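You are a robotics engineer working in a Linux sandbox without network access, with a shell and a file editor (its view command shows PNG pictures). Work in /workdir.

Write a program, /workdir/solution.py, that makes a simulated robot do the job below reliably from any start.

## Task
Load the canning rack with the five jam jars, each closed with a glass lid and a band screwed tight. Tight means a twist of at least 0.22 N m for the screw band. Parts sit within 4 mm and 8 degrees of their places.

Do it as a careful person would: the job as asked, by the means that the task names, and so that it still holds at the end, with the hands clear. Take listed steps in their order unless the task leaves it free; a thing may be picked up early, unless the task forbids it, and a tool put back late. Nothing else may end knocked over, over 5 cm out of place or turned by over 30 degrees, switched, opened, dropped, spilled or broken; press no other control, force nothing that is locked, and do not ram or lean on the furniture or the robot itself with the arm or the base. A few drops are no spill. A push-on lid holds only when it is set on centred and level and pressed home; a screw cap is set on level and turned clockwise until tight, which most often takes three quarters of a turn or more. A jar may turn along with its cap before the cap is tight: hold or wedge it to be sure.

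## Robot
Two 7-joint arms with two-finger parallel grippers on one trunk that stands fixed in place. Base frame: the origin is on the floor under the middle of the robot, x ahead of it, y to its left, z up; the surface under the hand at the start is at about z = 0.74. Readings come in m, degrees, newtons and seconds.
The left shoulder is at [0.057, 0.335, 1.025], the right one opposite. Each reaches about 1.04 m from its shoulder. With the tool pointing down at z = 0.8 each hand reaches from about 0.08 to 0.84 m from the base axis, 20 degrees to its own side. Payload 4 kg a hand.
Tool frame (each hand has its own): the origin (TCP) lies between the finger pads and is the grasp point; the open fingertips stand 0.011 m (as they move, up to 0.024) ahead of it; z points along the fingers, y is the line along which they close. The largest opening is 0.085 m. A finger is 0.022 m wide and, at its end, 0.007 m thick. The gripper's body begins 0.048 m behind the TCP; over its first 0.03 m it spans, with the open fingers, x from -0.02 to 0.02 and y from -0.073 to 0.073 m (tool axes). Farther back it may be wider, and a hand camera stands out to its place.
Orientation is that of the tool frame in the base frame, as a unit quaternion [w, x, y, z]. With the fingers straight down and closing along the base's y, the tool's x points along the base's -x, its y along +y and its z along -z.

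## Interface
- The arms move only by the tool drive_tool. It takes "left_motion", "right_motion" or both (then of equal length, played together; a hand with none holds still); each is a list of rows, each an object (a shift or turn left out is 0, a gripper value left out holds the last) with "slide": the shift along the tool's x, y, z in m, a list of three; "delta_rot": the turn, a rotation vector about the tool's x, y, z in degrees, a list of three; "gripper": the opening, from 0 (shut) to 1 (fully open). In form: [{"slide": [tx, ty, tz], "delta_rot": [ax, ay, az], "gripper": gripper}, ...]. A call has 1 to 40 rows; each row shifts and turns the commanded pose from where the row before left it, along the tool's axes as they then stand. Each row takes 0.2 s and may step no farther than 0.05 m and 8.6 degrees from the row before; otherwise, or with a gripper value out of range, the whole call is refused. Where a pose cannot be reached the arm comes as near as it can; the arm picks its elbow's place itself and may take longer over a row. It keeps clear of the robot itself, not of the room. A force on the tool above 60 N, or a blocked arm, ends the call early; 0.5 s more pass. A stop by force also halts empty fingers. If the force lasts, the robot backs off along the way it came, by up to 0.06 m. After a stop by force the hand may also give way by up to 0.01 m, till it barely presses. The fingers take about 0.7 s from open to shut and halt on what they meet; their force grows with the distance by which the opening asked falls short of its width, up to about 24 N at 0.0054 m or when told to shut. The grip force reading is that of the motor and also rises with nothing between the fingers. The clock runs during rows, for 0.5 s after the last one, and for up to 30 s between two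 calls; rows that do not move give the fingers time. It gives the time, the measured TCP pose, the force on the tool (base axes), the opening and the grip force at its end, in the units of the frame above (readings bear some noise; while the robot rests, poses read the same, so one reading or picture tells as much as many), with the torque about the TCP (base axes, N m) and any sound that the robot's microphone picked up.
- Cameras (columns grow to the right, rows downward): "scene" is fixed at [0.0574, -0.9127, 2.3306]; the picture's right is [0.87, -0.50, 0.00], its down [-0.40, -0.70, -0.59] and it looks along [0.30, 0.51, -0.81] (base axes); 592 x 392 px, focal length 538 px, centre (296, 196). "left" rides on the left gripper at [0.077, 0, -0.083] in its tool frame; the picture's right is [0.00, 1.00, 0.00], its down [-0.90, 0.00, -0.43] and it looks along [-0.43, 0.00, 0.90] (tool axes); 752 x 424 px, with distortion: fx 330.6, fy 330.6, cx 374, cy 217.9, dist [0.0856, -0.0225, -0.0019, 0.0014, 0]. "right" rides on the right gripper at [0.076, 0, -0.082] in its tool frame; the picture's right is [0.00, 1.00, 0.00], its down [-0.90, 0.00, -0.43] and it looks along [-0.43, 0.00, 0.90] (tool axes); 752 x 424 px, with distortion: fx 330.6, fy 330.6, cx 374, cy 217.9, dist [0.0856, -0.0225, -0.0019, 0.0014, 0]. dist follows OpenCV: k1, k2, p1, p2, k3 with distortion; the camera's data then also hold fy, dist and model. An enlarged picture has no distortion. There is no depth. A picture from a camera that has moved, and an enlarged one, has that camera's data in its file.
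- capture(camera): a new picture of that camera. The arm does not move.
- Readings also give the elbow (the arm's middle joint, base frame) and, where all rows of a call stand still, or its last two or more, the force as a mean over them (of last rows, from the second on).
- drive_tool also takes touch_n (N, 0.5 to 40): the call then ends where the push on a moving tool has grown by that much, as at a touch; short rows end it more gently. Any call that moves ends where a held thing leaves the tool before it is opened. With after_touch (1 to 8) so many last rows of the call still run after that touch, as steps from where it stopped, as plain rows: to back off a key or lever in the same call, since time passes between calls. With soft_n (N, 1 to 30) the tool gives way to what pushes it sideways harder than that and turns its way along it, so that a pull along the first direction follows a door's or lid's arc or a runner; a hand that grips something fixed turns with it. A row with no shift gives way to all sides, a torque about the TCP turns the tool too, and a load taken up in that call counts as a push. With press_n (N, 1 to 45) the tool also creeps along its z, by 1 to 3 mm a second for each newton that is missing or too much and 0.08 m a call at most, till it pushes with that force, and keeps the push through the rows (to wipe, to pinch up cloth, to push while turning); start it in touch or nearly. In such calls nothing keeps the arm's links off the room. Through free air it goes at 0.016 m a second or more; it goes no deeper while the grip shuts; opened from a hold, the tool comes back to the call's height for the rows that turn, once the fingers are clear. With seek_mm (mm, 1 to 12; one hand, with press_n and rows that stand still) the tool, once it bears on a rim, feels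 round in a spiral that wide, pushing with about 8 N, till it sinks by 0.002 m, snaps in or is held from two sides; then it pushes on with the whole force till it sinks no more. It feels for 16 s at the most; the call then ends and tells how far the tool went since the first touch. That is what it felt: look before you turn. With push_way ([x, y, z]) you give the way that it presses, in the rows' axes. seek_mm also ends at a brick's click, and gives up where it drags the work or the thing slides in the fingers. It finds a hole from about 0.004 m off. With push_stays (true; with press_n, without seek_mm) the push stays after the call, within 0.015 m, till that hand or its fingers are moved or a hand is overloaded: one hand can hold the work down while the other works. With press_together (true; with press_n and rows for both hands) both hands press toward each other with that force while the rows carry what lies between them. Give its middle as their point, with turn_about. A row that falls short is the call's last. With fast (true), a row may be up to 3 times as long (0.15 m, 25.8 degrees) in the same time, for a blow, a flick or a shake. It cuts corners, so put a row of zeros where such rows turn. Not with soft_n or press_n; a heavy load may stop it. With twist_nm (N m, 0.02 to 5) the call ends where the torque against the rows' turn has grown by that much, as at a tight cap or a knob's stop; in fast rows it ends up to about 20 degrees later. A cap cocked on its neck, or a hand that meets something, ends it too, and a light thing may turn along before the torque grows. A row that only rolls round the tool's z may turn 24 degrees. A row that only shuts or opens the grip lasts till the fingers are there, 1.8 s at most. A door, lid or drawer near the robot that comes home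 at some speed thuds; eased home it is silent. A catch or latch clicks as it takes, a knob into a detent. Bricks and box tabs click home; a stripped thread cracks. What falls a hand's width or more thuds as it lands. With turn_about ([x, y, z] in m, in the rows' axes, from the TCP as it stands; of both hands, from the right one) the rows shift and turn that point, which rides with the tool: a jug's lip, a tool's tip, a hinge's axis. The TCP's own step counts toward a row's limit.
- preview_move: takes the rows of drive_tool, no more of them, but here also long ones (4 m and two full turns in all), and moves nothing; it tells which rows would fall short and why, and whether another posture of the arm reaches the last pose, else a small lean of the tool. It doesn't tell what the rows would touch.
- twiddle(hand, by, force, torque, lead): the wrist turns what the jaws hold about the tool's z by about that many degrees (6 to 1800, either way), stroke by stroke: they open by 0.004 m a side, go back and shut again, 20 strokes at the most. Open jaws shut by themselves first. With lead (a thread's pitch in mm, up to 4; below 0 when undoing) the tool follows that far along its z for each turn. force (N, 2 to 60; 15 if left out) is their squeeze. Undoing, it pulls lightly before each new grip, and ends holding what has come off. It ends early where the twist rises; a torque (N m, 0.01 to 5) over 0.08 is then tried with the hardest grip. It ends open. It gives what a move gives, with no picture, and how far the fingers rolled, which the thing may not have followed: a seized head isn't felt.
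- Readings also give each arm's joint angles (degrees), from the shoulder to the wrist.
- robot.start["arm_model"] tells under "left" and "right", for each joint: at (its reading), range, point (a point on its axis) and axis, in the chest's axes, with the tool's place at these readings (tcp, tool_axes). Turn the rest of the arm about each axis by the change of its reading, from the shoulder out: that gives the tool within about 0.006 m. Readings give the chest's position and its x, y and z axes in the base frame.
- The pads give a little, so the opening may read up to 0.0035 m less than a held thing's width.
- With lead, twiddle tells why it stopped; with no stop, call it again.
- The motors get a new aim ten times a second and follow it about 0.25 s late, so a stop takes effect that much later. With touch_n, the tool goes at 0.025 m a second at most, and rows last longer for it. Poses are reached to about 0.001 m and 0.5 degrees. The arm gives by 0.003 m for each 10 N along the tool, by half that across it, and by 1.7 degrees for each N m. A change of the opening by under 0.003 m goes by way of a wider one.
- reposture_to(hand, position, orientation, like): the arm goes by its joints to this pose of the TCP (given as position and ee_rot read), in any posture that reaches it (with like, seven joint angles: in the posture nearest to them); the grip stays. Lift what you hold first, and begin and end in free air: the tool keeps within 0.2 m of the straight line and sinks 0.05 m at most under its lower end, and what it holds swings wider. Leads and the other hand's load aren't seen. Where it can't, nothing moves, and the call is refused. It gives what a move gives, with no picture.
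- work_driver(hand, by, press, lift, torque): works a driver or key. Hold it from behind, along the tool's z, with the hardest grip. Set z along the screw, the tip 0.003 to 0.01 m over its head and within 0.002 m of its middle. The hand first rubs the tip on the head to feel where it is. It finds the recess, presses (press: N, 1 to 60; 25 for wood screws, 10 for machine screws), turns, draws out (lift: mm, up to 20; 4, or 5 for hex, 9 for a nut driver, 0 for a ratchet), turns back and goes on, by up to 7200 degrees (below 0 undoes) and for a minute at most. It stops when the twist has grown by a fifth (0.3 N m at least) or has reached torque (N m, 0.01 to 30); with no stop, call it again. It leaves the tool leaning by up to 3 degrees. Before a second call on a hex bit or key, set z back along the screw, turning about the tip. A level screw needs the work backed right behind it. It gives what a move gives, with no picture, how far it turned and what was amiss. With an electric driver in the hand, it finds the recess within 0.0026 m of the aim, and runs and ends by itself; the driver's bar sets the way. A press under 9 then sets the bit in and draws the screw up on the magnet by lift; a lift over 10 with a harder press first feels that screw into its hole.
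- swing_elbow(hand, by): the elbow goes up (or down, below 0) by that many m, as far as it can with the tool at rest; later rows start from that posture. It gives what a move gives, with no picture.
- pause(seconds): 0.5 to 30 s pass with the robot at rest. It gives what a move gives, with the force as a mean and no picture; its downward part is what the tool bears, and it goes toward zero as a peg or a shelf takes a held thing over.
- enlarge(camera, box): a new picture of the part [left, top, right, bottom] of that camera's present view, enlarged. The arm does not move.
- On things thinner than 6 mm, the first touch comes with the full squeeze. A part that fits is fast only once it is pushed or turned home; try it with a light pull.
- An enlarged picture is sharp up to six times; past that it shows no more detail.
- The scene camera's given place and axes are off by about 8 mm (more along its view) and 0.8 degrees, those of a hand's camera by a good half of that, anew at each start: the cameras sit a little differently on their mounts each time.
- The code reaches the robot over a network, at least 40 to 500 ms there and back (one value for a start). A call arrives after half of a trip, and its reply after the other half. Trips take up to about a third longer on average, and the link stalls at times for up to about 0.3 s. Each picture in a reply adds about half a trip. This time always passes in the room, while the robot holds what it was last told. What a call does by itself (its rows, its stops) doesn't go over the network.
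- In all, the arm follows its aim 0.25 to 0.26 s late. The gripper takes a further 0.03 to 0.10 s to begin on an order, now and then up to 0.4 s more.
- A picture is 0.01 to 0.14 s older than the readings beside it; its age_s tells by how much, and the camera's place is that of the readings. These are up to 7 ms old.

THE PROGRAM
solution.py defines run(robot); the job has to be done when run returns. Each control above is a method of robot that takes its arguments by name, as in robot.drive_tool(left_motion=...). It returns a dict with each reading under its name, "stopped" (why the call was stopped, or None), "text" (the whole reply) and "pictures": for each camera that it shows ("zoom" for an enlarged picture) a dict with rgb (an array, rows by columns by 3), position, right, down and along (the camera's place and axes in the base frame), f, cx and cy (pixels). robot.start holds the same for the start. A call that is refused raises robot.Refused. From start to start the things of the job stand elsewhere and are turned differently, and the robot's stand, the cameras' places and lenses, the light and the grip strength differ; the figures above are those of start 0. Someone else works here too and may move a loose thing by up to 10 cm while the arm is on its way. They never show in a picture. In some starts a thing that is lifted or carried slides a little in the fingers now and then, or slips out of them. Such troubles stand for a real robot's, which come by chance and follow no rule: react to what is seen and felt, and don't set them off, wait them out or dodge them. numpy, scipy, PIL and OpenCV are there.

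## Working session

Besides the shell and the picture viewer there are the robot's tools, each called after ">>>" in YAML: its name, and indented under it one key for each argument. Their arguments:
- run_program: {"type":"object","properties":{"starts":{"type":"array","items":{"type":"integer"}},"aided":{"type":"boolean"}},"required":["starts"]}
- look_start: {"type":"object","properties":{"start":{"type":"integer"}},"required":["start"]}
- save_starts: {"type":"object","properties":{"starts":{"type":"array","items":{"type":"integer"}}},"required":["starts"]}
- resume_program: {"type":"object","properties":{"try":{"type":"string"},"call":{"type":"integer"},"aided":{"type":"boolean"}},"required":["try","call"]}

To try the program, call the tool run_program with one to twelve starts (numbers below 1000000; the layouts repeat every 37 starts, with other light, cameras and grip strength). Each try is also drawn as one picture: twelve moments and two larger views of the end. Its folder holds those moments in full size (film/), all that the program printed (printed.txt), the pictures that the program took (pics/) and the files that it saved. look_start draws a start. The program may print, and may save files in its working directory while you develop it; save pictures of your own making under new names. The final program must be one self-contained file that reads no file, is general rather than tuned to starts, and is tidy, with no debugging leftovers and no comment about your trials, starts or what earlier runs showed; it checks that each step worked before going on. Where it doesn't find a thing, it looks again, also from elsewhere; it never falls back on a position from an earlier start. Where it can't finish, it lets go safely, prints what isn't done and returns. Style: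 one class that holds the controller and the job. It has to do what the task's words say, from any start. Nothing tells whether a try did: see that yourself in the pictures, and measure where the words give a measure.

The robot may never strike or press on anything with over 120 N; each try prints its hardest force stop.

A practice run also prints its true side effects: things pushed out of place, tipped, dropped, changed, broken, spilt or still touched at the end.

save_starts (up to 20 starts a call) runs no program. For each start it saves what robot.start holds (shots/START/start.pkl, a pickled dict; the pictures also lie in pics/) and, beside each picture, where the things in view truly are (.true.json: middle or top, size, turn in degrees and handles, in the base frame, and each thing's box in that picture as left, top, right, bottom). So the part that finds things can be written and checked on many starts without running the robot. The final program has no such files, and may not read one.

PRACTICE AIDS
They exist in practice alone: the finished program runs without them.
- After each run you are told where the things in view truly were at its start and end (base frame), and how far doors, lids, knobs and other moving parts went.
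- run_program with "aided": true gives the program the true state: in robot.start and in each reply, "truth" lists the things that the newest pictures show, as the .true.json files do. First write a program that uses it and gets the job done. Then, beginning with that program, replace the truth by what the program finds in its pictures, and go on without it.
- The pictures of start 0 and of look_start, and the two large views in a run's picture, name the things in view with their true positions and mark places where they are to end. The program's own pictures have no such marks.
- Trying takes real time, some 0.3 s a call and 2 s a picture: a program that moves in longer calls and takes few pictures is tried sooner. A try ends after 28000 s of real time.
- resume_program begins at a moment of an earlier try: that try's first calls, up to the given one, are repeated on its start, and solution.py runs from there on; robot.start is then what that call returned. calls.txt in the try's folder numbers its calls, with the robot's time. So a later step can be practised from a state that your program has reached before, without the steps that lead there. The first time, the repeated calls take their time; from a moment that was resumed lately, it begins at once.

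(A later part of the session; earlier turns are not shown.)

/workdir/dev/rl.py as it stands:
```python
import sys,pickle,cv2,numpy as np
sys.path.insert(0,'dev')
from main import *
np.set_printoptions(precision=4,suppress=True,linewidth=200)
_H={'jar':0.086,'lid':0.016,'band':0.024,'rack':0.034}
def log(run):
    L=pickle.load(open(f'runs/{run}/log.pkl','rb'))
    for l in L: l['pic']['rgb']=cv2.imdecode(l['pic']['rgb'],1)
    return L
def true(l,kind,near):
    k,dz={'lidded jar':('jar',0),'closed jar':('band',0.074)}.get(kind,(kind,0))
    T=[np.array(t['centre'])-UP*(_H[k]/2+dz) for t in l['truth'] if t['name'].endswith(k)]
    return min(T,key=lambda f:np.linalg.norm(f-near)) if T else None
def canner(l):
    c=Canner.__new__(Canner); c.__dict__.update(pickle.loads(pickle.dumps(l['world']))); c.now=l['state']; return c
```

```bash
cd /workdir && sed -n 420,830p dev/main.py
```

```text
            & (abs(bend - 64) < 45 + slack) & (abs(spin) < 145 + 2 * slack))


def within_reach(hand, poses, far=0.724):
    """The poses, drawn level toward the shoulder or pushed off it as far as the arm needs."""
    reach = wrist(hand, poses)
    level = np.linalg.norm(reach[..., :2], axis=-1, keepdims=True)
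    low, high = (np.sqrt(np.maximum(limit ** 2 - reach[..., 2:] ** 2, 1e-4)) for limit in (0.258, far))
    return np.concatenate([poses[..., :2] + reach[..., :2] * (level.clip(low, high) / level - 1), poses[..., 2:]], -1)


def view_pose(hand, point, heading, tilt, angle, z):
    """The pose at height z whose camera sees the point at that angle from the fingers' direction."""
    camera, ray = frame(heading, tilt) @ CAMERA, frame(heading, tilt - angle)[:, 2]
    position = point + ray * (z + camera[2] - point[2]) / ray[2] - camera
    return within_reach(hand, np.r_[position, heading, tilt], 0.71)


def side_way(feet, heading):
    """The poses by which a hand comes down beside a jar at each of the feet, and in to hold it."""
    return np.array([pose_at(feet + height * UP, back * UP, heading, HOLD_TILT) for back, height in
                     ((0.12, 0.2), (0.08, HOLD_HEIGHT), (0.043, HOLD_HEIGHT), (0.006, HOLD_HEIGHT))])


def fingertip(opening):
    """How far the fingertips stand ahead of the tool's origin."""
    return np.sqrt(0.0572 ** 2 - (opening / 2 - 0.005) ** 2) - 0.0327


def grip_offset(radius, level, lowest, tilt):
    """Where in the tool's axes the table point under a grip at that level is."""
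    t = np.radians(tilt)
    x = -0.006 * np.sin(t)
    z = fingertip(2 * radius) - min((level - lowest - (0.011 - abs(x)) * abs(np.sin(t))) / np.cos(t), 0.019)
    return np.array([x - level * np.sin(t), 0, z + level * np.cos(t)])


def hand_balls(opening):
    """Balls (x, y, z, radius) in the tool's axes that fill the fingers, the wrist and the camera."""
    finger = [(x, opening / 2 + r, fingertip(opening) - back, r) for back, r, half in
              ((0.004, 0.004, 0.007), (0.016, 0.006, 0.006), (0.03, 0.009, 0.005), (0.05, 0.016, 0.005))
              for x in (-half, half)] + [(0, 0.053, -0.068, 0.02)]
    return np.array(finger + [(x, -y, z, r) for x, y, z, r in finger]
                    + [(0, 0, z, 0.046) for z in (-0.1, -0.14, -0.19, -0.25)]
                    + [(0, 0, -HAND, 0.062), (0.082, 0, -0.094, 0.033), (0.055, 0, -0.165, 0.045)])


def gaps(poses, balls, posts):
    """How far each ball's middle is beside and over each post (x, y, radius, top), at each pose."""
    centres = poses[..., None, :3] + balls[:, :3] @ np.swapaxes(frame(poses[..., 3], poses[..., 4]), -1, -2)
    return apart(centres[..., None, :], posts) - posts[:, 2], centres[..., 2:] - posts[:, 3]


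def room(poses, balls, posts):
    """The least distance between the balls and the posts at each pose."""
    beside, over = gaps(poses, balls, posts)
    distance = np.hypot(beside.clip(0), over.clip(0)) + np.maximum(beside, over).clip(None, 0)
    return (distance - balls[:, 3:]).min((-1, -2))


def crowding(clearance):
    """The cost of having so little room."""
    return 4000 * (0.008 - clearance).clip(0) + 300 * (0.03 - clearance).clip(0)


def longest_arc(headings, allowed):
    """The highest and the lowest heading of the longest unbroken run of allowed ones."""
    index = np.flatnonzero(allowed)
    if not len(index):
        raise RuntimeError('there is no room to turn the band')
    run = max(np.split(index, np.flatnonzero(np.diff(index) > 1) + 1), key=len)
    return headings[run[-1]], headings[run[0]]


# ---------------------------------------------------------------------------------- controller and job

class Canner:
    """Drives the two arms through the job.  A step that fails raises RuntimeError."""

    def __init__(self, robot):
        self.robot = robot
        self.now = robot.start
        self.aim = {hand: self.measured(hand) for hand in SIDE}
        self.heading = {hand: bearing(hand, self.aim[hand][0]) - side * self.now[hand + '_joint angles'][6]
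                        for hand, side in SIDE.items()}
        self.mount = {hand: np.zeros(6) for hand in SIDE}
        self.parked = set()
        self.held = None        # the thing being carried, with its hand, offset, tilt and origin
        self.rack = None        # x, y and turn
        self.rings = [SimpleNamespace(kind='ring', foot=None, filled=False) for _ in RINGS]
        self.things = []        # what lies loose on the table
        self.views = []         # of the table, from the last survey
        self.jar = None         # the jar in work
        self.turned = 0         # how far its band is screwed on
        self.tight = False

    # ------------------------------------------------------------------ moving

    def measured(self, hand):
        return (np.array(self.now[hand + '_position']),
                Rotation.from_quat(np.roll(self.now[hand + '_ee_rot'], -1)).as_matrix())

    def pose(self, hand):
        """The commanded pose, with its heading unwound."""
        position, axes = self.aim[hand]
        turn = np.degrees(np.arctan2(axes[0, 1], -axes[1, 1])) - self.heading[hand]
        return np.r_[position, self.heading[hand] + (turn + 180) % 360 - 180,
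                     np.degrees(np.arctan2(axes[2, 0], -axes[2, 2]))]

    def drive(self, hand, poses, opening=None, **guard):
        """Play the poses as rows.  Returns whether the guard (a touch or a twist) ended them.

        A sixth number in a pose rolls the tool about its fingers.
        """
        self.parked.discard(hand)
        for first in range(0, len(poses), 40):
            part, rows = np.array(poses[first:first + 40]), []
            position, axes = self.aim[hand]
            for pose in part:
                turned = frame(*pose[3:5]) @ Rotation.from_euler('z', sum(pose[5:]), degrees=True).as_matrix()
                rows.append({'slide': (axes.T @ (pose[:3] - position)).tolist(),
                             'delta_rot': Rotation.from_matrix(axes.T @ turned).as_rotvec(degrees=True).tolist()})
                position, axes = pose[:3], turned
            if opening is not None:
                rows[0]['gripper'] = min(opening / WIDEST, 1)
            self.now = self.robot.drive_tool(**{hand + '_motion': rows}, **guard)
            self.aim[hand], self.heading[hand] = (position, axes), part[len(part) // 2][3]
            stopped = self.now['stopped']
            if stopped or 'out of reach' in self.now['text']:
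                self.aim[hand] = self.measured(hand)
                if guard and stopped and 'asked' in stopped:
                    return True
                raise RuntimeError(stopped or f'the {hand} hand fell short of its aim')
        return False

    def move(self, hand, *goals, step=0.04, opening=None, **guard):
        """Go through the goals along straight lines.  Returns whether the guard ended the move."""
        legs = []
        for a, b in zip((self.pose(hand),) + goals, goals):
            count = max(np.linalg.norm((b - a)[:3]) / step, np.linalg.norm((b - a)[3:]) / 7.5)
            legs.append(np.linspace(a, b, int(count) + 2)[1:])
        return self.drive(hand, within_reach(hand, np.concatenate(legs)), opening, **guard)

    def settle(self, hand, pose):
        """Take out what the arm, in free air, is still off its position."""
        for _ in range(3):
            position = self.measured(hand)[0]
            if apart(position, pose) < 0.0006 and abs(position[2] - pose[2]) < 0.001:
                break
            self.aim[hand] = (position, self.aim[hand][1])
            self.move(hand, pose)

    def grip(self, hand, opening):
        """Set the fingers and return how far apart they end."""
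        self.now = self.robot.drive_tool(**{hand + '_motion': [{'gripper': min(opening / WIDEST, 1)}]})
        if self.now['stopped']:
            self.aim[hand] = self.measured(hand)
        return self.now[hand + '_opening']

    def take_hold(self, hand, kind):
        if abs(self.grip(hand, 0) - 2 * SHAPES[kind].radius) > 0.004:
            raise RuntimeError(f'the fingers did not close on the {kind}')

    def rise(self, hand, z=CRUISE):
        pose = self.pose(hand)
        if pose[2] < z - 0.002:
            self.move(hand, raised(pose, z - pose[2]), step=0.015 if self.held else 0.03)

    def travel(self, hand, goal, opening=None):
        """Take an empty hand to a pose over everything; it hangs straight on the way where it must."""
        self.rise(hand)
        start = self.pose(hand)
        direct = comfortable(hand, within_reach(hand, np.linspace(start, goal, 20)), slack=6).all()
        stops = [] if direct else [pose * [1, 1, 1, 1, 0] for pose in (start, goal)]
        self.move(hand, *stops, goal, opening=opening)
        self.aim[hand] = self.measured(hand)

    def carry(self, goal, *but):
        """Take the held thing to a pose or, if things are in the way, to just high enough over it."""
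        hand, radius = self.held.hand, SHAPES[self.held.kind].radius
        start = self.pose(hand)
        line = np.linspace(start, goal, 40) * [1, 1, 0, 1, 1]
        balls = np.r_[hand_balls(2 * radius), [[*self.held.offset, radius + 0.01]]]
        beside, over = gaps(line, balls, self.posts(*but))
        below = np.r_[balls[:-1, 3] + 0.008, 0.03][:, None]
        z = max((below - over)[beside < balls[:, 3:] + 0.012].max(), start[2], goal[2])
        self.rise(hand, z)
        self.move(hand, raised(goal, z - goal[2]), step=0.03)

    def reposture(self, hand, pose, joints):
        self.parked.discard(hand)
        self.now = self.robot.reposture_to(
            hand=hand, position=pose[:3].tolist(), like=joints,
            orientation=np.roll(Rotation.from_matrix(frame(*pose[3:])).as_quat(), 1).tolist())
        self.aim[hand], self.heading[hand] = self.measured(hand), pose[3]
        if self.now['stopped']:
            raise RuntimeError(self.now['stopped'])

    def level(self, hand, goal):
        """Bend a parked hand's wrist up, and take the hand to a nearly level pose over everything."""
        self.reposture(hand, LEVEL[hand], LEVEL_JOINTS)
        self.move(hand, goal)
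        self.aim[hand] = self.measured(hand)

    def contorted(self, hand):
        """Whether the arm has left the posture that the plans assume: elbow up, wrist bent down."""
        pose, joints = self.pose(hand), self.now[hand + '_joint angles']
        return abs(joints[2]) > 90 or joints[5] < 0 or abs(joints[4] - SIDE[hand] * posture(hand, pose)[1]) > 100

    def raise_elbow(self, hand):
        across = np.cross(UP, wrist(hand, self.pose(hand)))
        if abs((self.now[hand + '_elbow'] - SHOULDER[hand]) @ across) > 0.09 * np.linalg.norm(across):
            with suppress(self.robot.Refused):
                self.now = self.robot.swing_elbow(hand=hand, by=0.3)
                self.aim[hand] = self.measured(hand)

    def park(self, hand):
        if hand not in self.parked:
            self.rise(hand)
            if self.pose(hand)[4] > HOLD_TILT - 3:
                self.move(hand, LEVEL[hand])
            else:
                self.travel(hand, PARKED[hand], WIDEST)
            if self.contorted(hand):
                self.reposture(hand, PARKED[hand], PARKED_JOINTS)
            self.parked.add(hand)

    def use(self, hand):
        """Give the table to one hand."""
        self.park(OTHER[hand])
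        self.rise(hand)
        if self.contorted(hand):
            self.park(hand)
        self.raise_elbow(hand)

    # ------------------------------------------------------------------ looking

    def capture(self, hand):
        return self.robot.capture(camera=hand)['pictures'][hand]

    def look(self, hand):
        return study(mounted(self.capture(hand), self.mount[hand]))

    def overview(self, round_):
        """(hand, picture) pairs that cover the table; each round takes them from other places."""
        stands = ([(0.42, 0.3), (0.68, 0.3)], [(0.55, 0.1), (0.74, 0.2), (0.58, 0.5)],
                  [(0.44, 0.08), (0.72, 0.48), (0.44, 0.55)])[round_]
        pictures = []
        for hand in sorted(SIDE, key=lambda hand: hand in self.parked):
            self.use(hand)
            for x, y in stands:
                self.travel(hand, np.array([x, y * SIDE[hand], TABLE + 0.31, 0, 25]), WIDEST)
                pictures.append((hand, self.capture(hand)))
        return pictures

    def calibrate(self, hand, near):
        """See the rack from several sides, to learn how this hand's camera sits.  Returns the rack's pose."""
        self.use(hand)
        rack, sightings = np.r_[near[:2], 0], []
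        for side, tilt, z in ((20, 20, 1.0), (85, 25, 0.92), (0, 0, 0.9), (-85, 25, 0.92), (-100, 0, 0.9)):
            centre = np.r_[rack[:2], PLATE]
            self.travel(hand, view_pose(hand, centre, bearing(hand, centre) + side, tilt, 18, z), WIDEST)
            picture = self.capture(hand)
            view = mounted(picture, self.mount[hand])
            match = match_rack(view, rack, *((0.025, 4) if sightings else (0.12, 90)))
            if match:
                sightings.append((picture, *match[1:]))
                self.mount[hand], rack = fit_mount(sightings, match[0])
        if len(sightings) < 4:
            self.mount[hand] = np.zeros(6)
            raise RuntimeError('the rack is not where it was seen')
        # The holes look the same after half a turn; the rings do not.
        views = [study(mounted(picture, self.mount[hand])) for picture, _, _ in sightings]
        return max((rack, rack + [0, 0, np.pi]), key=lambda rack: sum(
            outline(view, on_rack(rack, RINGS), SHAPES['ring'].rims).sum() for view in views))

    def set_rack(self, rack):
        self.rack = rack
        for ring, foot in zip(self.rings, on_rack(rack, RINGS)):
            ring.foot = foot

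    def racked(self):
        return [SimpleNamespace(kind='closed jar', foot=ring.foot) for ring in self.rings if ring.filled]

    def fixtures(self):
        """The rack, its rings and the jars in them."""
        return [SimpleNamespace(kind='rack', foot=np.r_[self.rack[:2], TABLE])] + self.rings + self.racked()

    def posts(self, *but):
        """The table and all that stands on it, but for some things, as posts (x, y, radius, top)."""
        return np.array([(0, 0, 9, TABLE)] + [
            (*thing.foot[:2], SHAPES[thing.kind].radius, thing.foot[2] + SHAPES[thing.kind].height)
            for thing in self.things + self.fixtures() if not any(thing is other for other in but)])

    def loose(self, kind):
        """The things of a kind on the table; lidded and closed jars count as jars."""
        return [thing for thing in self.things if thing.kind.endswith(kind)]

    def wanted(self, kind):
        """How many jars, lids or bands should be on the table."""
        used = {'jar': [], 'band': ['closed jar'], 'lid': ['closed jar', 'lidded jar']}[kind]
        return sum(not ring.filled for ring in self.rings) - sum(thing.kind in used for thing in self.things)

    def missing(self):
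        return [kind for kind in ('jar', 'lid', 'band') if len(self.loose(kind)) < self.wanted(kind)]

    def survey(self):
        """Find the rack and the loose things, looking from more places while any are missing."""
        if self.rack is not None:
            self.inspect_rack()
        pictures, self.views = [], []
        for round_ in range(3 if self.wanted('jar') else 0):
            pictures += self.overview(round_)
            if self.rack is None:
                self.find_rack([study(mounted(picture, np.zeros(6))) for _, picture in pictures])
            if self.rack is not None:
                self.views += [study(mounted(picture, self.mount[hand]))
                               for hand, picture in pictures[len(self.views):]]
                self.take_stock(self.views)
                if not self.missing():
                    break
        if self.rack is None:
            raise RuntimeError('the rack is not in sight')

    def find_rack(self, views):
        racks = [rack for rack, _ in find_all(views, ['rack'])]
        if racks:
            near = max(racks, key=lambda rack: rack.score).foot
            poses = [self.calibrate(hand, near) for hand in sorted(SIDE, key=lambda hand: hand in self.parked)]
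            self.set_rack(poses[-1])

    def inspect_rack(self):
        """See from above where the rack is and in which of its rings a closed jar stands."""
        hand = 'left' if self.rack[1] > 0 else 'right'
        self.use(hand)
        seen = np.zeros(len(self.rings), bool)
        for side in (0, 70, -70):
            top = np.r_[self.rack[:2], PLATE + 0.05]
            self.travel(hand, view_pose(hand, top, bearing(hand, top) + side, 20, 18, TABLE + 0.23), WIDEST)
            view = self.look(hand)
            located = self.locate(view, self.rings[0])
            seen |= [any(jar.score > 0.5 and apart(jar.foot, ring.foot) < 0.005
                         for jar in find(view, 'closed jar', ring.foot, 0.003, 0)) for ring in self.rings]
            if seen.all() or located and list(seen) == [ring.filled for ring in self.rings]:
                break
        for ring, filled in zip(self.rings, seen):
            ring.filled = filled

    def take_stock(self, views):
        """List the things that stand upright on the table."""
        seen = find_all(views, [kind for kind in SHAPES if kind not in ('rack', 'ring')])
        for thing, view in seen:
            if self.jar and thing.kind == self.jar.kind and apart(thing.foot, self.jar.foot) < 0.015:
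                thing.score += 0.1
        self.things = []
        for thing, view in sorted(seen, key=lambda pair: -pair[0].score):
            if thing.score > 0.5 and not hidden(view, thing, self.things + self.fixtures()):
                self.things.append(thing)
        self.things = [thing for kind in ('jar', 'lid', 'band') for thing in self.loose(kind)[:self.wanted(kind)]]
        self.jar = next(iter(self.loose('closed jar') + self.loose('lidded jar')), None)

    def locate(self, view, thing):
        """Update where a thing is, and which way up, from a view of it.  Returns whether it shows."""
        if thing.kind == 'ring':
            match = match_rack(view, self.rack, 0.006, 3) or match_rack(view, self.rack, 0.12, 45)
            if not match or len(match[1]) < 25 and apart(match[0], self.rack) > 0.006:
                return False
            self.set_rack(match[0])
            return True
        others = [other for other in self.things + self.fixtures() if other is not thing]
        heights = np.arange(0, 0.009, 0.008 if self.tight else 0.002) if thing.kind == 'closed jar' else [0]
        name = thing.kind.removeprefix('upturned ')
        seen = [twin for z in heights for kind in (name, 'upturned ' + name) if kind in SHAPES
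                for twin in find(view, kind, np.r_[thing.foot[:2], TABLE + z], 0.13)
                if twin.score > 0.45 and (apart(twin.foot, thing.foot) < 0.01 or not hidden(view, twin, others))]
        if seen:
            best = max(seen, key=lambda twin: twin.score - 2 * apart(twin.foot, thing.foot))
            thing.kind, thing.foot = best.kind, best.foot
        return bool(seen)

    def sight(self, hand, thing, heading, tilt, z):
        """Find a thing from close by; if it does not show, from higher up.  Returns the view."""
        for higher, angle in ((0, 10 if self.held else 24), (0.07, 8), (0.15, 10 if self.held else 30)):
            top = thing.foot + SHAPES[thing.kind].height * UP
            pose = view_pose(hand, top, heading, tilt, angle, z + higher)
            if self.held:
                self.carry(pose)
            else:
                self.travel(hand, pose, 2 * SHAPES[thing.kind].radius + 0.026)
            view = self.look(hand)
            if self.locate(view, thing):
                return view
        raise RuntimeError(f'the {thing.kind} is not where it was')

    def find_fallen(self, kind):
        """Look from three sides at what the survey left unexplained.  Returns the missing thing, or None."""
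        known = self.things + self.racked()
        for point in suspects([without(view, known) for view in self.views], SHAPES[kind].skin[0][3]):
            hand = 'left' if point[1] > 0 else 'right'
            self.use(hand)
            views = []
            for side, angle in ((80, 30), (0, 10), (-80, 30)):
                self.travel(hand, view_pose(hand, point, bearing(hand, point) + side, 0, angle, CRUISE + 0.02), WIDEST)
                views.append(without(self.look(hand), known))
            thing = max((fit_fallen(views, name, point) for name in (kind, 'closed ' + kind) if name in SHAPES),
                        key=lambda thing: thing.score)
            if thing.score > 0.65:
                return thing
        return None

    def check_grip(self, view):
```

```bash
cd /workdir && sed -n 830,1240p dev/main.py; cat dev/tail.py; df -h /workdir | tail -1; ls runs | wc -l
```

```text
    def check_grip(self, view):
        """See how the held thing sits in the fingers, and note it if it has slid."""
        held = self.held
        position, axes = self.measured(held.hand)
        heading, tilt = self.pose(held.hand)[3:]
        score, foot, lean = fit_held(view, SHAPES[held.kind].rims, position + axes @ held.offset, heading)
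        offset = axes.T @ (foot - position) * [1, 0, 1]
        if score > 0.4 and (np.linalg.norm(offset - held.offset) > 0.002 or abs(lean) > 3):
            held.offset, held.tilt, held.slid = offset, tilt + lean, True

    # ------------------------------------------------------------------ planning

    def stances(self, hand, point, offset, tilt, opening, posts):
        """The poses all round that bring offset to point, and each one's cost, infinite out of reach."""
        poses = pose_at(point, offset, bearing(hand, point) + np.arange(-140, 141, 5), tilt)
        cost = crowding(room(poses, hand_balls(opening), posts[1:])) + 0.08 * abs(posture(hand, poses)[3])
        return poses, np.where(comfortable(hand, poses) & comfortable(hand, raised(poses, 0.05)), cost, np.inf)

    def plan(self, thing, target):
        """(cost, hand, its grip's offset, its grasp) of the best way to take a thing to a target."""
        shape, plans = SHAPES[thing.kind], []
        for hand in SIDE:
            for tilt in range(0, 56, 5):
                offset = grip_offset(shape.radius, *shape.grip, tilt)
                grasps, cost = self.stances(hand, thing.foot, offset, tilt, 2 * shape.radius + 0.026, self.posts(thing))
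                _, then = self.stances(hand, target.foot + shape.seat * UP, offset, tilt,
                                       2 * shape.radius + 0.01, self.posts(thing, target))
                plans.append((cost.min() + then.min() + tilt + 8 * (hand in self.parked),
                              hand, offset, grasps[cost.argmin()]))
        return min(plans, key=lambda plan: plan[0])

    def plan_righting(self, thing):
        """(cost, hand, its grasp, its tilt once the thing is upright) of the best way to stand a thing up."""
        shape, plans = SHAPES[thing.kind], []
        point = thing.foot + thing.axis * min(shape.grip[0], 0.055 + 0.03 * thing.axis[2])
        level = point[2] - TABLE
        for hand in SIDE:
            for tilt in range(-35, 61, 5):
                offset = grip_offset(shape.radius, level, max(level - 0.013, 0.002), tilt)
                grasps, cost = self.stances(hand, point - level * UP, offset, tilt, 2 * shape.radius + 0.02, self.posts())
                ahead, across, down = (thing.axis @ frame(grasps[:, 3], 0)).T
                upright = tilt + np.degrees(np.arctan2(ahead, -down))
                cost = np.where((abs(across) < 0.3) & (abs(upright - 14) < 50),
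                                cost + 200 * abs(across) + 0.2 * abs(upright - 20), np.inf)
                plans.append((cost.min(), hand, grasps[cost.argmin()], upright[cost.argmin()]))
        return min(plans, key=lambda plan: plan[0])

    def easiest(self, kind, target):
        if not self.loose(kind):
            raise RuntimeError(f'no {kind} is in sight')
        return min(self.loose(kind), key=lambda thing: self.plan(thing, target)[0] + 20 * apart(thing.foot, target.foot))

    def workplace(self, jar, spots):
        """(cost, spot, hand, heading) of the best way to hold a jar from the side at one of the spots."""
        posts = self.posts(jar)[1:]
        clearance = (apart(spots[:, None], posts) - posts[:, 2]).min(1) - 0.05
        far = np.max([apart(spots, shoulder) for shoulder in SHOULDER.values()], 0)
        options = [(np.inf, None, None, None)]
        for hand, side in SIDE.items():
            for heading in -side * np.arange(20, 111, 10):
                way = side_way(spots, heading)
                stretch, roll, bend, _ = posture(hand, np.r_[np.linspace(LEVEL[hand], way[0], 6), way])
                turns = np.array([pose_at(spots + 0.15 * UP, 0 * UP, heading + side * k, 0) for k in (0, 35)])
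                able = (((abs(stretch - 0.49) < 0.21) & (abs(roll) > 30) & (abs(bend - 64) < 42)).all(0)
                        & comfortable(OTHER[hand], turns).all(0) & (clearance > -0.005))
                if able.any():
                    cost = (crowding(room(way[1:, able], hand_balls(WIDEST), posts).min(0) - 0.004)
                            + crowding(clearance[able]) + 100 * abs(far[able] - 0.6)
                            + 0.1 * abs(heading + 70 * side) + 4 * (hand == 'right'))
                    options.append((cost.min(), spots[able][cost.argmin()], hand, heading))
        return min(options, key=lambda option: option[0])

    # ------------------------------------------------------------------ handling

    def pick(self, thing, plan):
        """Grip a thing as plan() says, by (cost, hand, offset, grasp), once it is seen to keep its place."""
        for _ in range(8):
            cost, hand, offset, grasp = plan()
            if cost == np.inf:
                raise RuntimeError(f'the {thing.kind} is out of reach')
            kind, before, top = thing.kind, thing.foot, thing.foot[2] + SHAPES[thing.kind].height
            self.use(hand)
            self.sight(hand, thing, *grasp[3:], max(CRUISE, top + 0.06))
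            if apart(thing.foot, before) < 0.006 and thing.kind == kind:
                before, grasp = thing.foot, pose_at(thing.foot, offset, *grasp[3:])
                self.move(hand, *(raised(grasp, z - grasp[2]) for z in (self.pose(hand)[2], top + 0.035)), step=0.025)
                self.aim[hand] = self.measured(hand)
                if self.locate(self.look(hand), thing) and apart(thing.foot, before) < 0.003:
                    return self.grasp(hand, thing, pose_at(thing.foot, offset, *grasp[3:]))
        raise RuntimeError(f'the {thing.kind} does not keep its place')

    def grasp(self, hand, thing, pose):
        """Go down to a pose and shut the fingers on a thing."""
        if self.move(hand, pose, step=0.02, touch_n=5):
            raise RuntimeError(f'the hand met something on its way down to the {thing.kind}')
        self.settle(hand, pose)
        self.take_hold(hand, thing.kind)
        position, axes = self.measured(hand)
        thing.hand, thing.offset = hand, axes.T @ (thing.foot - position) * [1, 0, 1]
        thing.tilt, thing.slid = pose[4], False

    def take(self, thing, target):
        """Grip a thing, right way up, so that it can be carried to a target."""
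        self.pick(thing, lambda: self.plan(thing, target))
        self.things = [other for other in self.things if other is not thing]
        self.held = thing
        if thing.kind.startswith('upturned'):
            self.turn_over()

    def placings(self, foot, *but):
        """The poses all round that bring the held thing's foot to a point, and each one's cost."""
        held = self.held
        poses, cost = self.stances(held.hand, foot, held.offset, held.tilt,
                                   2 * SHAPES[held.kind].radius + 0.01, self.posts(*but))
        ways = within_reach(held.hand, raised(np.linspace(self.pose(held.hand), poses, 20), 0.04))
        return poses, cost + 30 * ~comfortable(held.hand, ways, slack=6).all(0)

    def lower(self, home, start, beyond):
        """Feel down from start over home to beyond it.  Returns how far over home the held thing lands."""
        hand = self.held.hand
        self.move(hand, raised(home, start), step=0.015)
        self.settle(hand, raised(home, start))
        self.move(hand, raised(home, -beyond), step=0.005, touch_n=3 if self.held.kind == 'lid' else 6)
        height = self.measured(hand)[0][2] - home[2]
        self.move(hand, raised(home, height))
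        return height

    def aim_at(self, target):
        """Look at the target and the held thing.  Returns the pose that joins them, and the free arc."""
        held = self.held
        seat = SHAPES[held.kind].seat * UP
        for _ in range(8):
            before = target.foot
            poses, cost = self.placings(target.foot + seat, target)
            if cost.min() == np.inf:
                raise RuntimeError(f'the {target.kind} is out of reach')
            first = last = poses[cost.argmin(), 3]
            if held.kind == 'band':
                first, last = longest_arc(poses[:, 3], cost < cost.min() + 25)
            z = poses[0, 2] - seat[2] + SHAPES[target.kind].height + 0.03
            self.check_grip(self.sight(held.hand, target, first, held.tilt, z))
            if apart(target.foot, before) < 0.004:
                return pose_at(target.foot + seat, held.offset, first, held.tilt), first - last
        raise RuntimeError(f'the {target.kind} does not keep its place')

    def put(self, target):
        """Set the held thing on or into a target, and feel that it goes in.  Returns the free arc."""
        held, hand = self.held, self.held.hand
        rim = SHAPES[target.kind].height - SHAPES[held.kind].seat
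        for nudge in (0 * UP, 0 * UP, *circle(0.002, 0, 5)):
            home, arc = self.aim_at(target)
            if abs(self.now[hand + '_opening'] - 2 * SHAPES[held.kind].radius) > 0.003:
                raise RuntimeError(f'the {held.kind} sits badly in the fingers')
            home[:3] += nudge
            self.carry(raised(home, rim + 0.006), target)
            height = self.lower(home, rim + 0.006, 0.01)
            if -0.005 < height < min(0.6 * rim, 0.007):
                return arc
            self.move(hand, raised(home, max(rim, height) + 0.006))
            if held.slid:
                break
        raise RuntimeError(f'the {held.kind} does not go down at the {target.kind}')

    def set_down(self, near):
        """Stand the held thing on the table, as near to a point as there is room."""
        held, posts = self.held, self.posts()[1:]
        spots = SPOTS[(apart(SPOTS[:, None], posts) - posts[:, 2]).min(1) > 0.045]
        least, best = 200, None
        for spot in spots[np.argsort(apart(spots, near))]:
            if 100 * apart(spot, near) < least:
                poses, cost = self.placings(spot)
                if cost.min() + 100 * apart(spot, near) < least:
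                    least, best = cost.min() + 100 * apart(spot, near), (spot, poses[cost.argmin()])
        if best is None:
            raise RuntimeError(f'there is no room to set the {held.kind} down')
        spot, pose = best
        self.carry(pose)
        self.check_grip(self.look(held.hand))
        home = pose_at(spot, held.offset, pose[3], held.tilt)
        height = self.lower(home, np.clip(self.pose(held.hand)[2] - home[2], 0.005, 0.04), 0.02)
        held.foot = spot
        self.things.append(held)
        self.release()
        if height > 0.008:
            raise RuntimeError(f'the {held.kind} touched down too soon')

    def release(self):
        held, self.held = self.held, None
        self.grip(held.hand, 2 * SHAPES[held.kind].radius + 0.01)
        self.rise(held.hand)

    def turn_over(self):
        """Pass a thing that is held upside down to the other hand, which takes it from its other end."""
        held, kind = self.held, self.held.kind.removeprefix('upturned ')
        shape = SHAPES[kind]
        giver, taker = held.hand, OTHER[held.hand]
        meeting, offset = np.array([0.5, 0, TABLE + 0.3]), grip_offset(shape.radius, *shape.grip, 0)
        offered, withdrawn = (pose_at(meeting, held.offset + back * UP, -90 * SIDE[giver], 90 + held.tilt / 2)
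                              for back in (0, 0.1))
        near, far = (pose_at(meeting, offset + (back - shape.height) * UP, -90 * SIDE[taker], 90 + held.tilt / 2)
                     for back in (0, 0.09))
        rolls = np.linspace(0, 90 * SIDE[taker], 13)
        self.carry(PARKED[giver])
        self.level(giver, offered)
        self.level(taker, far)
        self.drive(taker, [[*far, roll] for roll in rolls])
        try:
            if self.drive(taker, [[*pose, rolls[-1]] for pose in np.linspace(far, near, 8)], touch_n=5):
                raise RuntimeError(f'the hands met while passing the {held.kind}')
            self.take_hold(taker, held.kind)
            held.kind, held.hand, held.offset, held.tilt = kind, taker, offset, 0
            self.grip(giver, WIDEST)
        finally:
            self.move(giver, withdrawn, step=0.02)
            self.park(giver)
            self.drive(taker, [[*self.aim[taker][0], *far[3:], roll] for roll in rolls[::-1]])
            self.park(taker)

    def stroke(self, hand, offset, by):
        """Turn the gripped band clockwise, bearing lightly on it and following it down the thread."""
        pose = self.pose(hand)
        turns = np.linspace(0, by, int(by / 8) + 2)
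        pivots = pose[:3] + frame(*pose[3:]) @ offset - np.outer(PITCH * turns / 360, UP)
        poses = pose_at(pivots, offset, pose[3] - turns, pose[4])
        self.drive(hand, np.r_[raised(poses, -0.004), poses[-1:]])
        self.turned += by

    def twist_home(self, hand, last):
        """Turn the gripped band on as far as heading last.  Returns whether it got tight."""
        while (pose := self.pose(hand))[3] > last + 3:
            turns = np.arange(0, pose[3] - last, 2.5)
            if not self.drive(hand, pose - np.outer(turns, [0, 0, PITCH / 360, 1, 0]), twist_nm=0.2):
                break
            for count in range(14):
                twist = self.now[hand + '_wrist_torque'][2]
                if twist > TIGHT:
                    return True
                if count > 2 and twist < 0.1:
                    break
                self.move(hand, self.pose(hand) - [0, 0, 0, 1.5, 0])
        return False

    # ------------------------------------------------------------------ the job

    def stand_up(self, kind):
        """Find a missing thing that has fallen over and stand it up.  Returns whether that could be done."""
        thing = self.find_fallen(kind)
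        if not thing:
            return False
        cost, hand, grasp, tilt = self.plan_righting(thing)
        if cost > 150:
            return False
        self.use(hand)
        self.travel(hand, raised(grasp, CRUISE - grasp[2]), 2 * SHAPES[kind].radius + 0.02)
        self.grasp(hand, thing, grasp)
        self.held, thing.tilt = thing, tilt
        self.rise(hand, CRUISE + 0.03)
        self.set_down(thing.foot)
        return True

    def make_room(self):
        """Choose a jar if none is in work, and move it if it cannot be held where it stands."""
        for jar in [self.jar] if self.jar else self.loose('jar'):
            if self.workplace(jar, np.r_[jar.foot[:2], TABLE][None])[0] < (45 if self.jar else 12):
                self.jar = jar
                return
        jar = self.jar or self.easiest('jar', SimpleNamespace(foot=np.r_[self.rack[:2], TABLE + 0.1]))
        spot = self.workplace(jar, SPOTS[abs(SPOTS[:, 1]) < 0.25])[1]
        if spot is None:
            raise RuntimeError('there is no room to close a jar')
        if apart(spot, jar.foot) > 0.015:
            self.take(jar, SimpleNamespace(foot=spot))
            self.set_down(spot)
        self.jar = jar

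    def put_lid_on(self):
        self.take(self.easiest('lid', self.jar), self.jar)
        self.put(self.jar)
        self.jar.kind, self.turned, self.tight = 'lidded jar', 0, False
        self.release()

    def put_band_on(self):
        band = self.easiest('band', self.jar)
        self.take(band, self.jar)
        arc = self.put(self.jar)
        self.jar.kind, self.turned, self.tight, self.held = 'closed jar', 0, False, None
        self.stroke(band.hand, band.offset, arc)
        self.grip(band.hand, 0.07)
        self.rise(band.hand)

    def tighten(self):
        """Run the band down with one hand, then hold the jar with the other and twist it tight."""
        jar, shape = self.jar, SHAPES['closed jar']
        offset = grip_offset(shape.radius, 0.089, 0.078, 0)
        stance = SimpleNamespace()

        def plan():
            cost, _, stance.holder, stance.heading = self.workplace(jar, np.r_[jar.foot[:2], TABLE][None])
            if cost > 60:
                raise RuntimeError('there is no room to hold the jar')
            hand = OTHER[stance.holder]
            poses, costs = self.stances(hand, jar.foot, offset, 0, 0.07, self.posts(jar))
            stance.first, stance.last = longest_arc(poses[:, 3], costs < 40)
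            return cost, hand, offset, pose_at(jar.foot, offset, stance.first, 0)

        def regrip(heading):
            self.grip(hand, 0.066)
            self.move(hand, np.r_[self.pose(hand)[:3], heading, 0])

        self.pick(jar, plan)
        hand, holder = jar.hand, stance.holder
        while self.turned < THREAD:
            self.stroke(hand, offset, min(THREAD + 15 - self.turned, stance.first - stance.last))
            if self.turned < THREAD:
                regrip(stance.first)
                self.take_hold(hand, 'band')

        # The hands' cameras and knuckles pass each other only while both face the same way.
        first, last = min(stance.heading + 40, stance.first), max(stance.heading - 30, stance.last)
        regrip(first)
        high, *way = side_way(np.r_[self.measured(hand)[0][:2], TABLE], stance.heading)
        self.level(holder, high)
        try:
            if self.move(holder, *way, step=0.02, touch_n=7):
                raise RuntimeError('the holding hand met something on its way to the jar')
            self.settle(holder, way[-1])
            self.take_hold(holder, 'jar')
            for _ in range(int(1.5 * THREAD / (first - last))):
                self.take_hold(hand, 'band')
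                self.tight = self.twist_home(hand, last)
                if self.tight:
                    break
                regrip(first)
            else:
                raise RuntimeError('the band turns without getting tight')
        finally:
            self.grip(hand, 0.07)
            self.grip(holder, WIDEST)
            self.move(holder, way[0], high, step=0.02)
            self.park(holder)

    def load(self):
        """Set the closed jar into the farthest empty ring."""
        jar = self.jar
        ring = max((ring for ring in self.rings if not ring.filled), key=lambda ring: ring.foot[0])
        self.take(jar, ring)
        if jar.foot[2] > TABLE + 0.004:
            self.tight = False
            raise RuntimeError('the band stands too high to be screwed down')
        self.put(ring)
        ring.filled, self.jar, self.tight = True, None, False
        self.release()

    def next_step(self):
        if not self.jar:
            self.make_room()
        elif self.jar.kind == 'jar':
            self.put_lid_on()
        elif self.jar.kind == 'lidded jar':
            self.put_band_on()
        elif not self.tight:
            self.make_room()
            self.tighten()
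        else:
            self.load()

    def let_go(self):
        """Set down what is still held, open the hands and take them out of the way."""
        if self.held and self.now[self.held.hand + '_opening'] > 0.01:
            self.set_down(self.pose(self.held.hand))
        self.held = None
        for hand in SIDE:
            if hand not in self.parked:
                self.grip(hand, self.now[hand + '_opening'] + 0.012)
                self.park(hand)

    def attempt(self):
        """Look at everything afresh and go on from there.  Returns whether that look shows the job done."""
        self.let_go()
        self.survey()
        if not self.wanted('jar'):
            return True
        if not any(self.stand_up(kind) for kind in self.missing()):
            while self.wanted('jar'):
                self.next_step()
        return False

    def work(self):
        done, fewest, fruitless = False, len(RINGS), 0
        while not done and fruitless < 9:
            try:
                done = self.attempt()
            except (RuntimeError, ValueError, self.robot.Refused) as trouble:
                print(f'At {self.now["t"]} s: {trouble}')
            fruitless = 0 if self.wanted('jar') < fewest else fruitless + 1
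            fewest = min(fewest, self.wanted('jar'))
        for _ in range(2):
            with suppress(RuntimeError, self.robot.Refused):
                self.let_go()
            self.held = None
        if done:
            print('Done: five jars are closed tight and stand in the rack.')
        else:
            print(f'Not done: {self.wanted("jar")} of the five jars are not closed and in the rack.')


def run(robot):
    Canner(robot).work()


# ---- development hooks
import pickle, traceback, sys
np.set_printoptions(precision=4, suppress=True, linewidth=220)
_H={'jar':0.086,'lid':0.016,'band':0.024,'rack':0.034}
class Spy:
    def __init__(s,robot):
        s.r=robot; s.start=robot.start; s.Refused=robot.Refused; s.n=0; s.log=[]; s.truth=robot.start.get('truth',[]); s.c=None
    def __getattr__(s,name):
        def call(**kw):
            r=getattr(s.r,name)(**kw); s.n+=1; s.truth=r.get('truth',[])
            who='/'.join(f.name for f in traceback.extract_stack()[:-1] if f.name not in('run','work','next_step','drive','move','<module>','wrapped','capture','look','main','_run_module_as_main','_run_code','<lambda>','limited'))[-60:]
            ex=[l[:150] for l in r['text'].split('\n') if not l.startswith(('t:','left_','right_','chest','left joints','right joints','stops so')) and 'asked' not in l]
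            if ex and name not in('capture','swing_elbow'): print('   !',s.n,who,name,ex,r.get('left_joint angles'),r.get('right_joint angles'))
            if name=='capture':
                h=kw['camera']; pic=dict(r['pictures'][h]); pic['rgb']=cv2.imencode('.png',pic['rgb'])[1]; c=s.c
                s.log.append(dict(tag=who,cam=h,pic=pic,truth=s.truth,call=s.n,mount=c.mount.get(h),state={k:v for k,v in c.now.items() if k not in('pictures','truth')},
                    world=pickle.loads(pickle.dumps({k:v for k,v in c.__dict__.items() if k not in('robot','now','views')}))))
            return r
        return call
    def err(s,kind,foot):
        k,dz={'lidded jar':('jar',0),'closed jar':('band',0.074)}.get(kind,(kind,0))
        T=[(np.array(t['centre'])-UP*(_H[k]/2+dz),t) for t in s.truth if t['name'].endswith(k)] if k in _H else []
        if not T: return ''
        f,t=min(T,key=lambda ft:np.linalg.norm(ft[0]-foot)); return 'err %s tilt %s yaw %s'%(((foot-f)*1000).round(1),t['tilt'],t['yaw'])
def hook(name,after):
    f=getattr(Canner,name)
    def wrapped(c,*a,**k):
        r=f(c,*a,**k); t=after(c,r,*a,**k)
        if t is not None: print(c.robot.n,c.now['t'],name,*t)
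        return r
    setattr(Canner,name,wrapped)
def heldfoot(c):
    p,R=c.measured(c.held.hand); return p+R@c.held.offset
hook('take_stock',lambda c,r,v:[len(c.things),[(t.kind,float(round(t.score,2))) for t in c.things]])
hook('calibrate',lambda c,r,h,n:[h,c.mount[h],r,c.robot.err('rack',np.r_[r[:2],TABLE])])
hook('locate',lambda c,r,v,t:None if t.kind=='spot' else [t.kind,r,t.foot,c.robot.err('rack',np.r_[c.rack[:2],TABLE]) if t.kind=='ring' else c.robot.err(t.kind,t.foot)])
hook('check_grip',lambda c,r,v:[4*c.held.slid,c.held.offset,round(c.held.tilt,1),c.robot.err(c.held.kind,heldfoot(c))])
hook('take_hold',lambda c,r,h,k:[h,k,c.pose(h),c.now[h+'_opening'],c.now[h+'_contact_force'],c.now[h+'_joint angles'],np.round(posture(h,c.pose(h)),2)])
hook('put',lambda c,r,t:[c.held.kind,c.pose(c.held.hand),'dz',round((heldfoot(c)[2]-t.foot[2]-SHAPES[c.held.kind].seat)*1000,1),c.robot.err(c.held.kind,heldfoot(c)),c.now[c.held.hand+'_contact_force']])
hook('stroke',lambda c,r,h,o,by:[round(by),c.measured(h)[0],c.now[h+'_contact_force'],'band',c.robot.err('closed jar',np.r_[c.jar.foot[:2],TABLE]),'jar',c.robot.err('jar',np.r_[c.jar.foot[:2],TABLE])])
hook('twist_home',lambda c,r,h,l:[r,round(c.pose(h)[3]),round(l),c.now[h+'_wrist_torque'],c.now[h+'_contact_force'],'band',c.robot.err('closed jar',np.r_[c.jar.foot[:2],TABLE]),'jar',c.robot.err('jar',np.r_[c.jar.foot[:2],TABLE])])
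hook('move',lambda c,r,h,*g,**k:['touch',r,c.now[h+'_contact_force'],'short',round((c.measured(h)[0][2]-g[-1][2])*1000,1)] if 'touch_n' in k and (r or c.held) else None)
hook('inspect_rack',lambda c,r:[[bool(r.filled) for r in c.rings]])
hook('reposture',lambda c,r,h,p,j:[h,p,c.now[h+'_joint angles']])
hook('find_fallen',lambda c,r,k:[k,r])
hook('plan_righting',lambda c,r,t:[r])
JARS=5
def run(robot):
    spy=Spy(robot); c=spy.c=Canner(spy); step=c.next_step
    def limited():
        if sum(r.filled for r in c.rings)>=JARS: raise KeyboardInterrupt
        step()
    Canner.next_step=lambda c:limited()
    try: c.work()
    except KeyboardInterrupt: pass
    except Exception: print(traceback.format_exc())
    pickle.dump(spy.log,open('log.pkl','wb')); import resource; print(' '*2100,'rss',resource.getrusage(0).ru_maxrss//1000,'cpu',round(resource.getrusage(0).ru_utime),'left',c.wanted('jar'))
/dev/vda        252G  3.4G   78G   5% /
42
```

```bash
cd /workdir && cat tmp/f1.py; cat dev/fin.py; cat dev/sm.py; python tmp/f1.py 023 | tail -60
```

```text
import sys,glob,re; sys.path.insert(0,'dev')
from rl import *
A=[];B=[];C=[]
for d in sorted(sum((glob.glob('runs/'+a+'*/log.pkl') for a in sys.argv[1:]),[])):
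    L=pickle.load(open(d,'rb')); T=L[-1]['truth']; r=[t for t in T if t['name'].endswith('rack')][0]
    R=complex(*r['centre'][:2])+0.07j*np.exp(1j*np.radians(r['yaw']+72*np.arange(5)))
    J,Ld=[np.array([complex(*t['centre'][:2]) for t in T if t['name'].endswith(k)]) for k in('jar','lid')]
    near=lambda X,z:X[abs(X-z).argmin()]; row=[]
    for l in open(d[:-7]+'printed.txt'):
        v=[np.array(x.replace(',',' ').split(),float) for x in re.findall(r'\[([-\d. ,e]*)\]',l)] if ' locate ring' in l or ' put closed' in l or 'check_grip' in l else None
        if ' locate ring' in l: ring=complex(*v[0][:2])
        if 'check_grip' in l: slid=l.split()[3]!='0'
        if ' put closed' in l:
            u=np.exp(-1j*np.radians(v[0][3])); j=near(J,ring); t=near(R,ring)
            A.append([(j-t)*u*1e3,(ring-t)*u*1e3,(j-ring)*u*1e3,(near(Ld,j)-j)*1e3,(j-t)*1e3,slid]); row.append(np.round(A[-1][0],1))
    print(d[5:-8],*row)
A=np.array(A)
for i,n in enumerate(['jar-true ring (tool)','ring est err','jar-ring est','lid-jar','jar-ring base']): print(n,np.round(A[:,i].mean(),2),'sd',A[:,i].real.std().round(2),A[:,i].imag.std().round(2),'max',abs(A[:,i]).max().round(1))
print('slid',np.round(A[A[:,5]==1,0],1))
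import sys,glob,pickle,numpy as np
for d in sorted(sum((glob.glob('runs/'+a+'*/log.pkl') for a in sys.argv[1:]),[])):
    L=pickle.load(open(d,'rb')); T=L[-1]['truth']; r=[t for t in T if t['name'].endswith('rack')]
    if not r: print(d,'no truth'); continue
    r=r[0]; R=complex(*r['centre'][:2])+0.07j*np.exp(1j*np.radians(r['yaw']+72*np.arange(5)))
    print(d[5:-8],*[f"{k} {len(X)} off {max(abs(R-complex(*t['centre'][:2])).min() for t in X)*1000:.1f} tilt {max(t['tilt'] for t in X)};" for k in('jar','lid','band') if (X:=[t for t in T if t['name'].endswith(k)])])
import sys,re,glob,numpy as np
for d in sorted(sum((glob.glob('runs/'+a+'*') for a in sys.argv[1:]),[])):
    L=open(d+'/printed.txt').read().split('\n'); print('##',d); E={}; tw=[]; dz={}; ex=[]; n=0
    for l in L:
        w=l.split()
        if l.startswith(('At ','   !','Not','Could','Trace','  File')) or 'Error' in l: print(l[:230])
        elif len(w)>3:
            m=re.search(r'err \[([^\]]*)\]',l); e=np.array(m.group(1).split(),float) if m else None
            if w[2]=='locate':
                if 'False' in l: print(l[:150])
                elif e is not None:
                    E.setdefault(w[3],[]).append(np.hypot(*e[:2]))
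                    if np.hypot(*e[:2])>2.5: print(l[:150])
            if w[2]=='check_grip' and (e is not None and np.linalg.norm(e)>2.5 or abs(float(l.split(']')[1].split()[0])%5-2.5)<1.5): print(l[:150])
            if w[2]=='twist_home':
                n+=1
                if w[3]=='True': tw.append((n,float(w[8].strip('],')))); n=0
            if w[2]=='put': dz.setdefault(w[3],[]).append(float(w[w.index('dz')+1]))
            if w[2]=='move' and (w[4]=='False' or not (6<float(w[-1])<13 or 18<float(w[-1])<22)): print(l[:150])
            if w[2]=='take_stock' and w[3]!='15' or w[2] in('find_fallen','plan_righting'): print(l[:60 if w[2]=='take_stock' else 200])
    print({k:(round(float(np.mean(v)),1),round(float(max(v)),1)) for k,v in E.items()}); print('twist',tw); print('dz',dz)
023_start10 (-1+0.1j) (-1.9-0.6j) (0.2-0.6j) (0.2-1j) (-0.7-1.1j)
023_start11 (-1-0.5j) (-0.7-2.1j) (-1.3-0.3j) (-1.4-0.8j) (-1.1-0.8j)
023_start13 (-1.4-0.4j) (-1.2+1.3j) (-1.6-0.4j) (-1.2+0.7j) (-0.2+0.3j)
023_start14 (-1-0.1j) (-1.1+0.4j) (-1.8-0.2j) (-1.6-0.1j) (-1.8+0.3j)
023_start15 (-0.7+0.4j) (-2.5-0.6j) (-0.8+0.6j) (-0.9+0.2j) (-1.2+0.8j)
023_start16 (-0.2+0.8j) (-1+0.4j) (-1.8+0.3j) (-1+0.5j) (-1.5+1j)
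023_start17 (-0.1-0.2j) (-0.6-1.7j) (-0.4-0.1j) (-0.3-0.8j) (-2.1-0.8j)
023_start4 (-0.4+0.9j) (0.1+0.5j) (0.1-0.6j) (-1-0.6j) (-1.6+0.1j)
023_start8 (-1.7-0.6j) (-1.1+0.6j) (-2.7-1.1j) (-1.6-0.6j) (-2.9-1.2j)
023_start9 (-1.4-1j) (-0.6+0.7j) (-0.3-0.6j) (-1.1+0.6j) (-0.8+0.3j)
jar-true ring (tool) (-1.08-0.16j) sd 0.7 0.73 max 3.2
ring est err (-0.29-0.12j) sd 0.83 0.73 max 2.3
jar-ring est (-0.79-0.04j) sd 0.86 0.51 max 2.9
lid-jar (0.04-0.14j) sd 0.75 0.75 max 2.0
jar-ring base (-0.84-0.4j) sd 0.72 0.91 max 3.2
slid [-2.5-0.6j  0.1-0.6j -1.7-0.6j]
```

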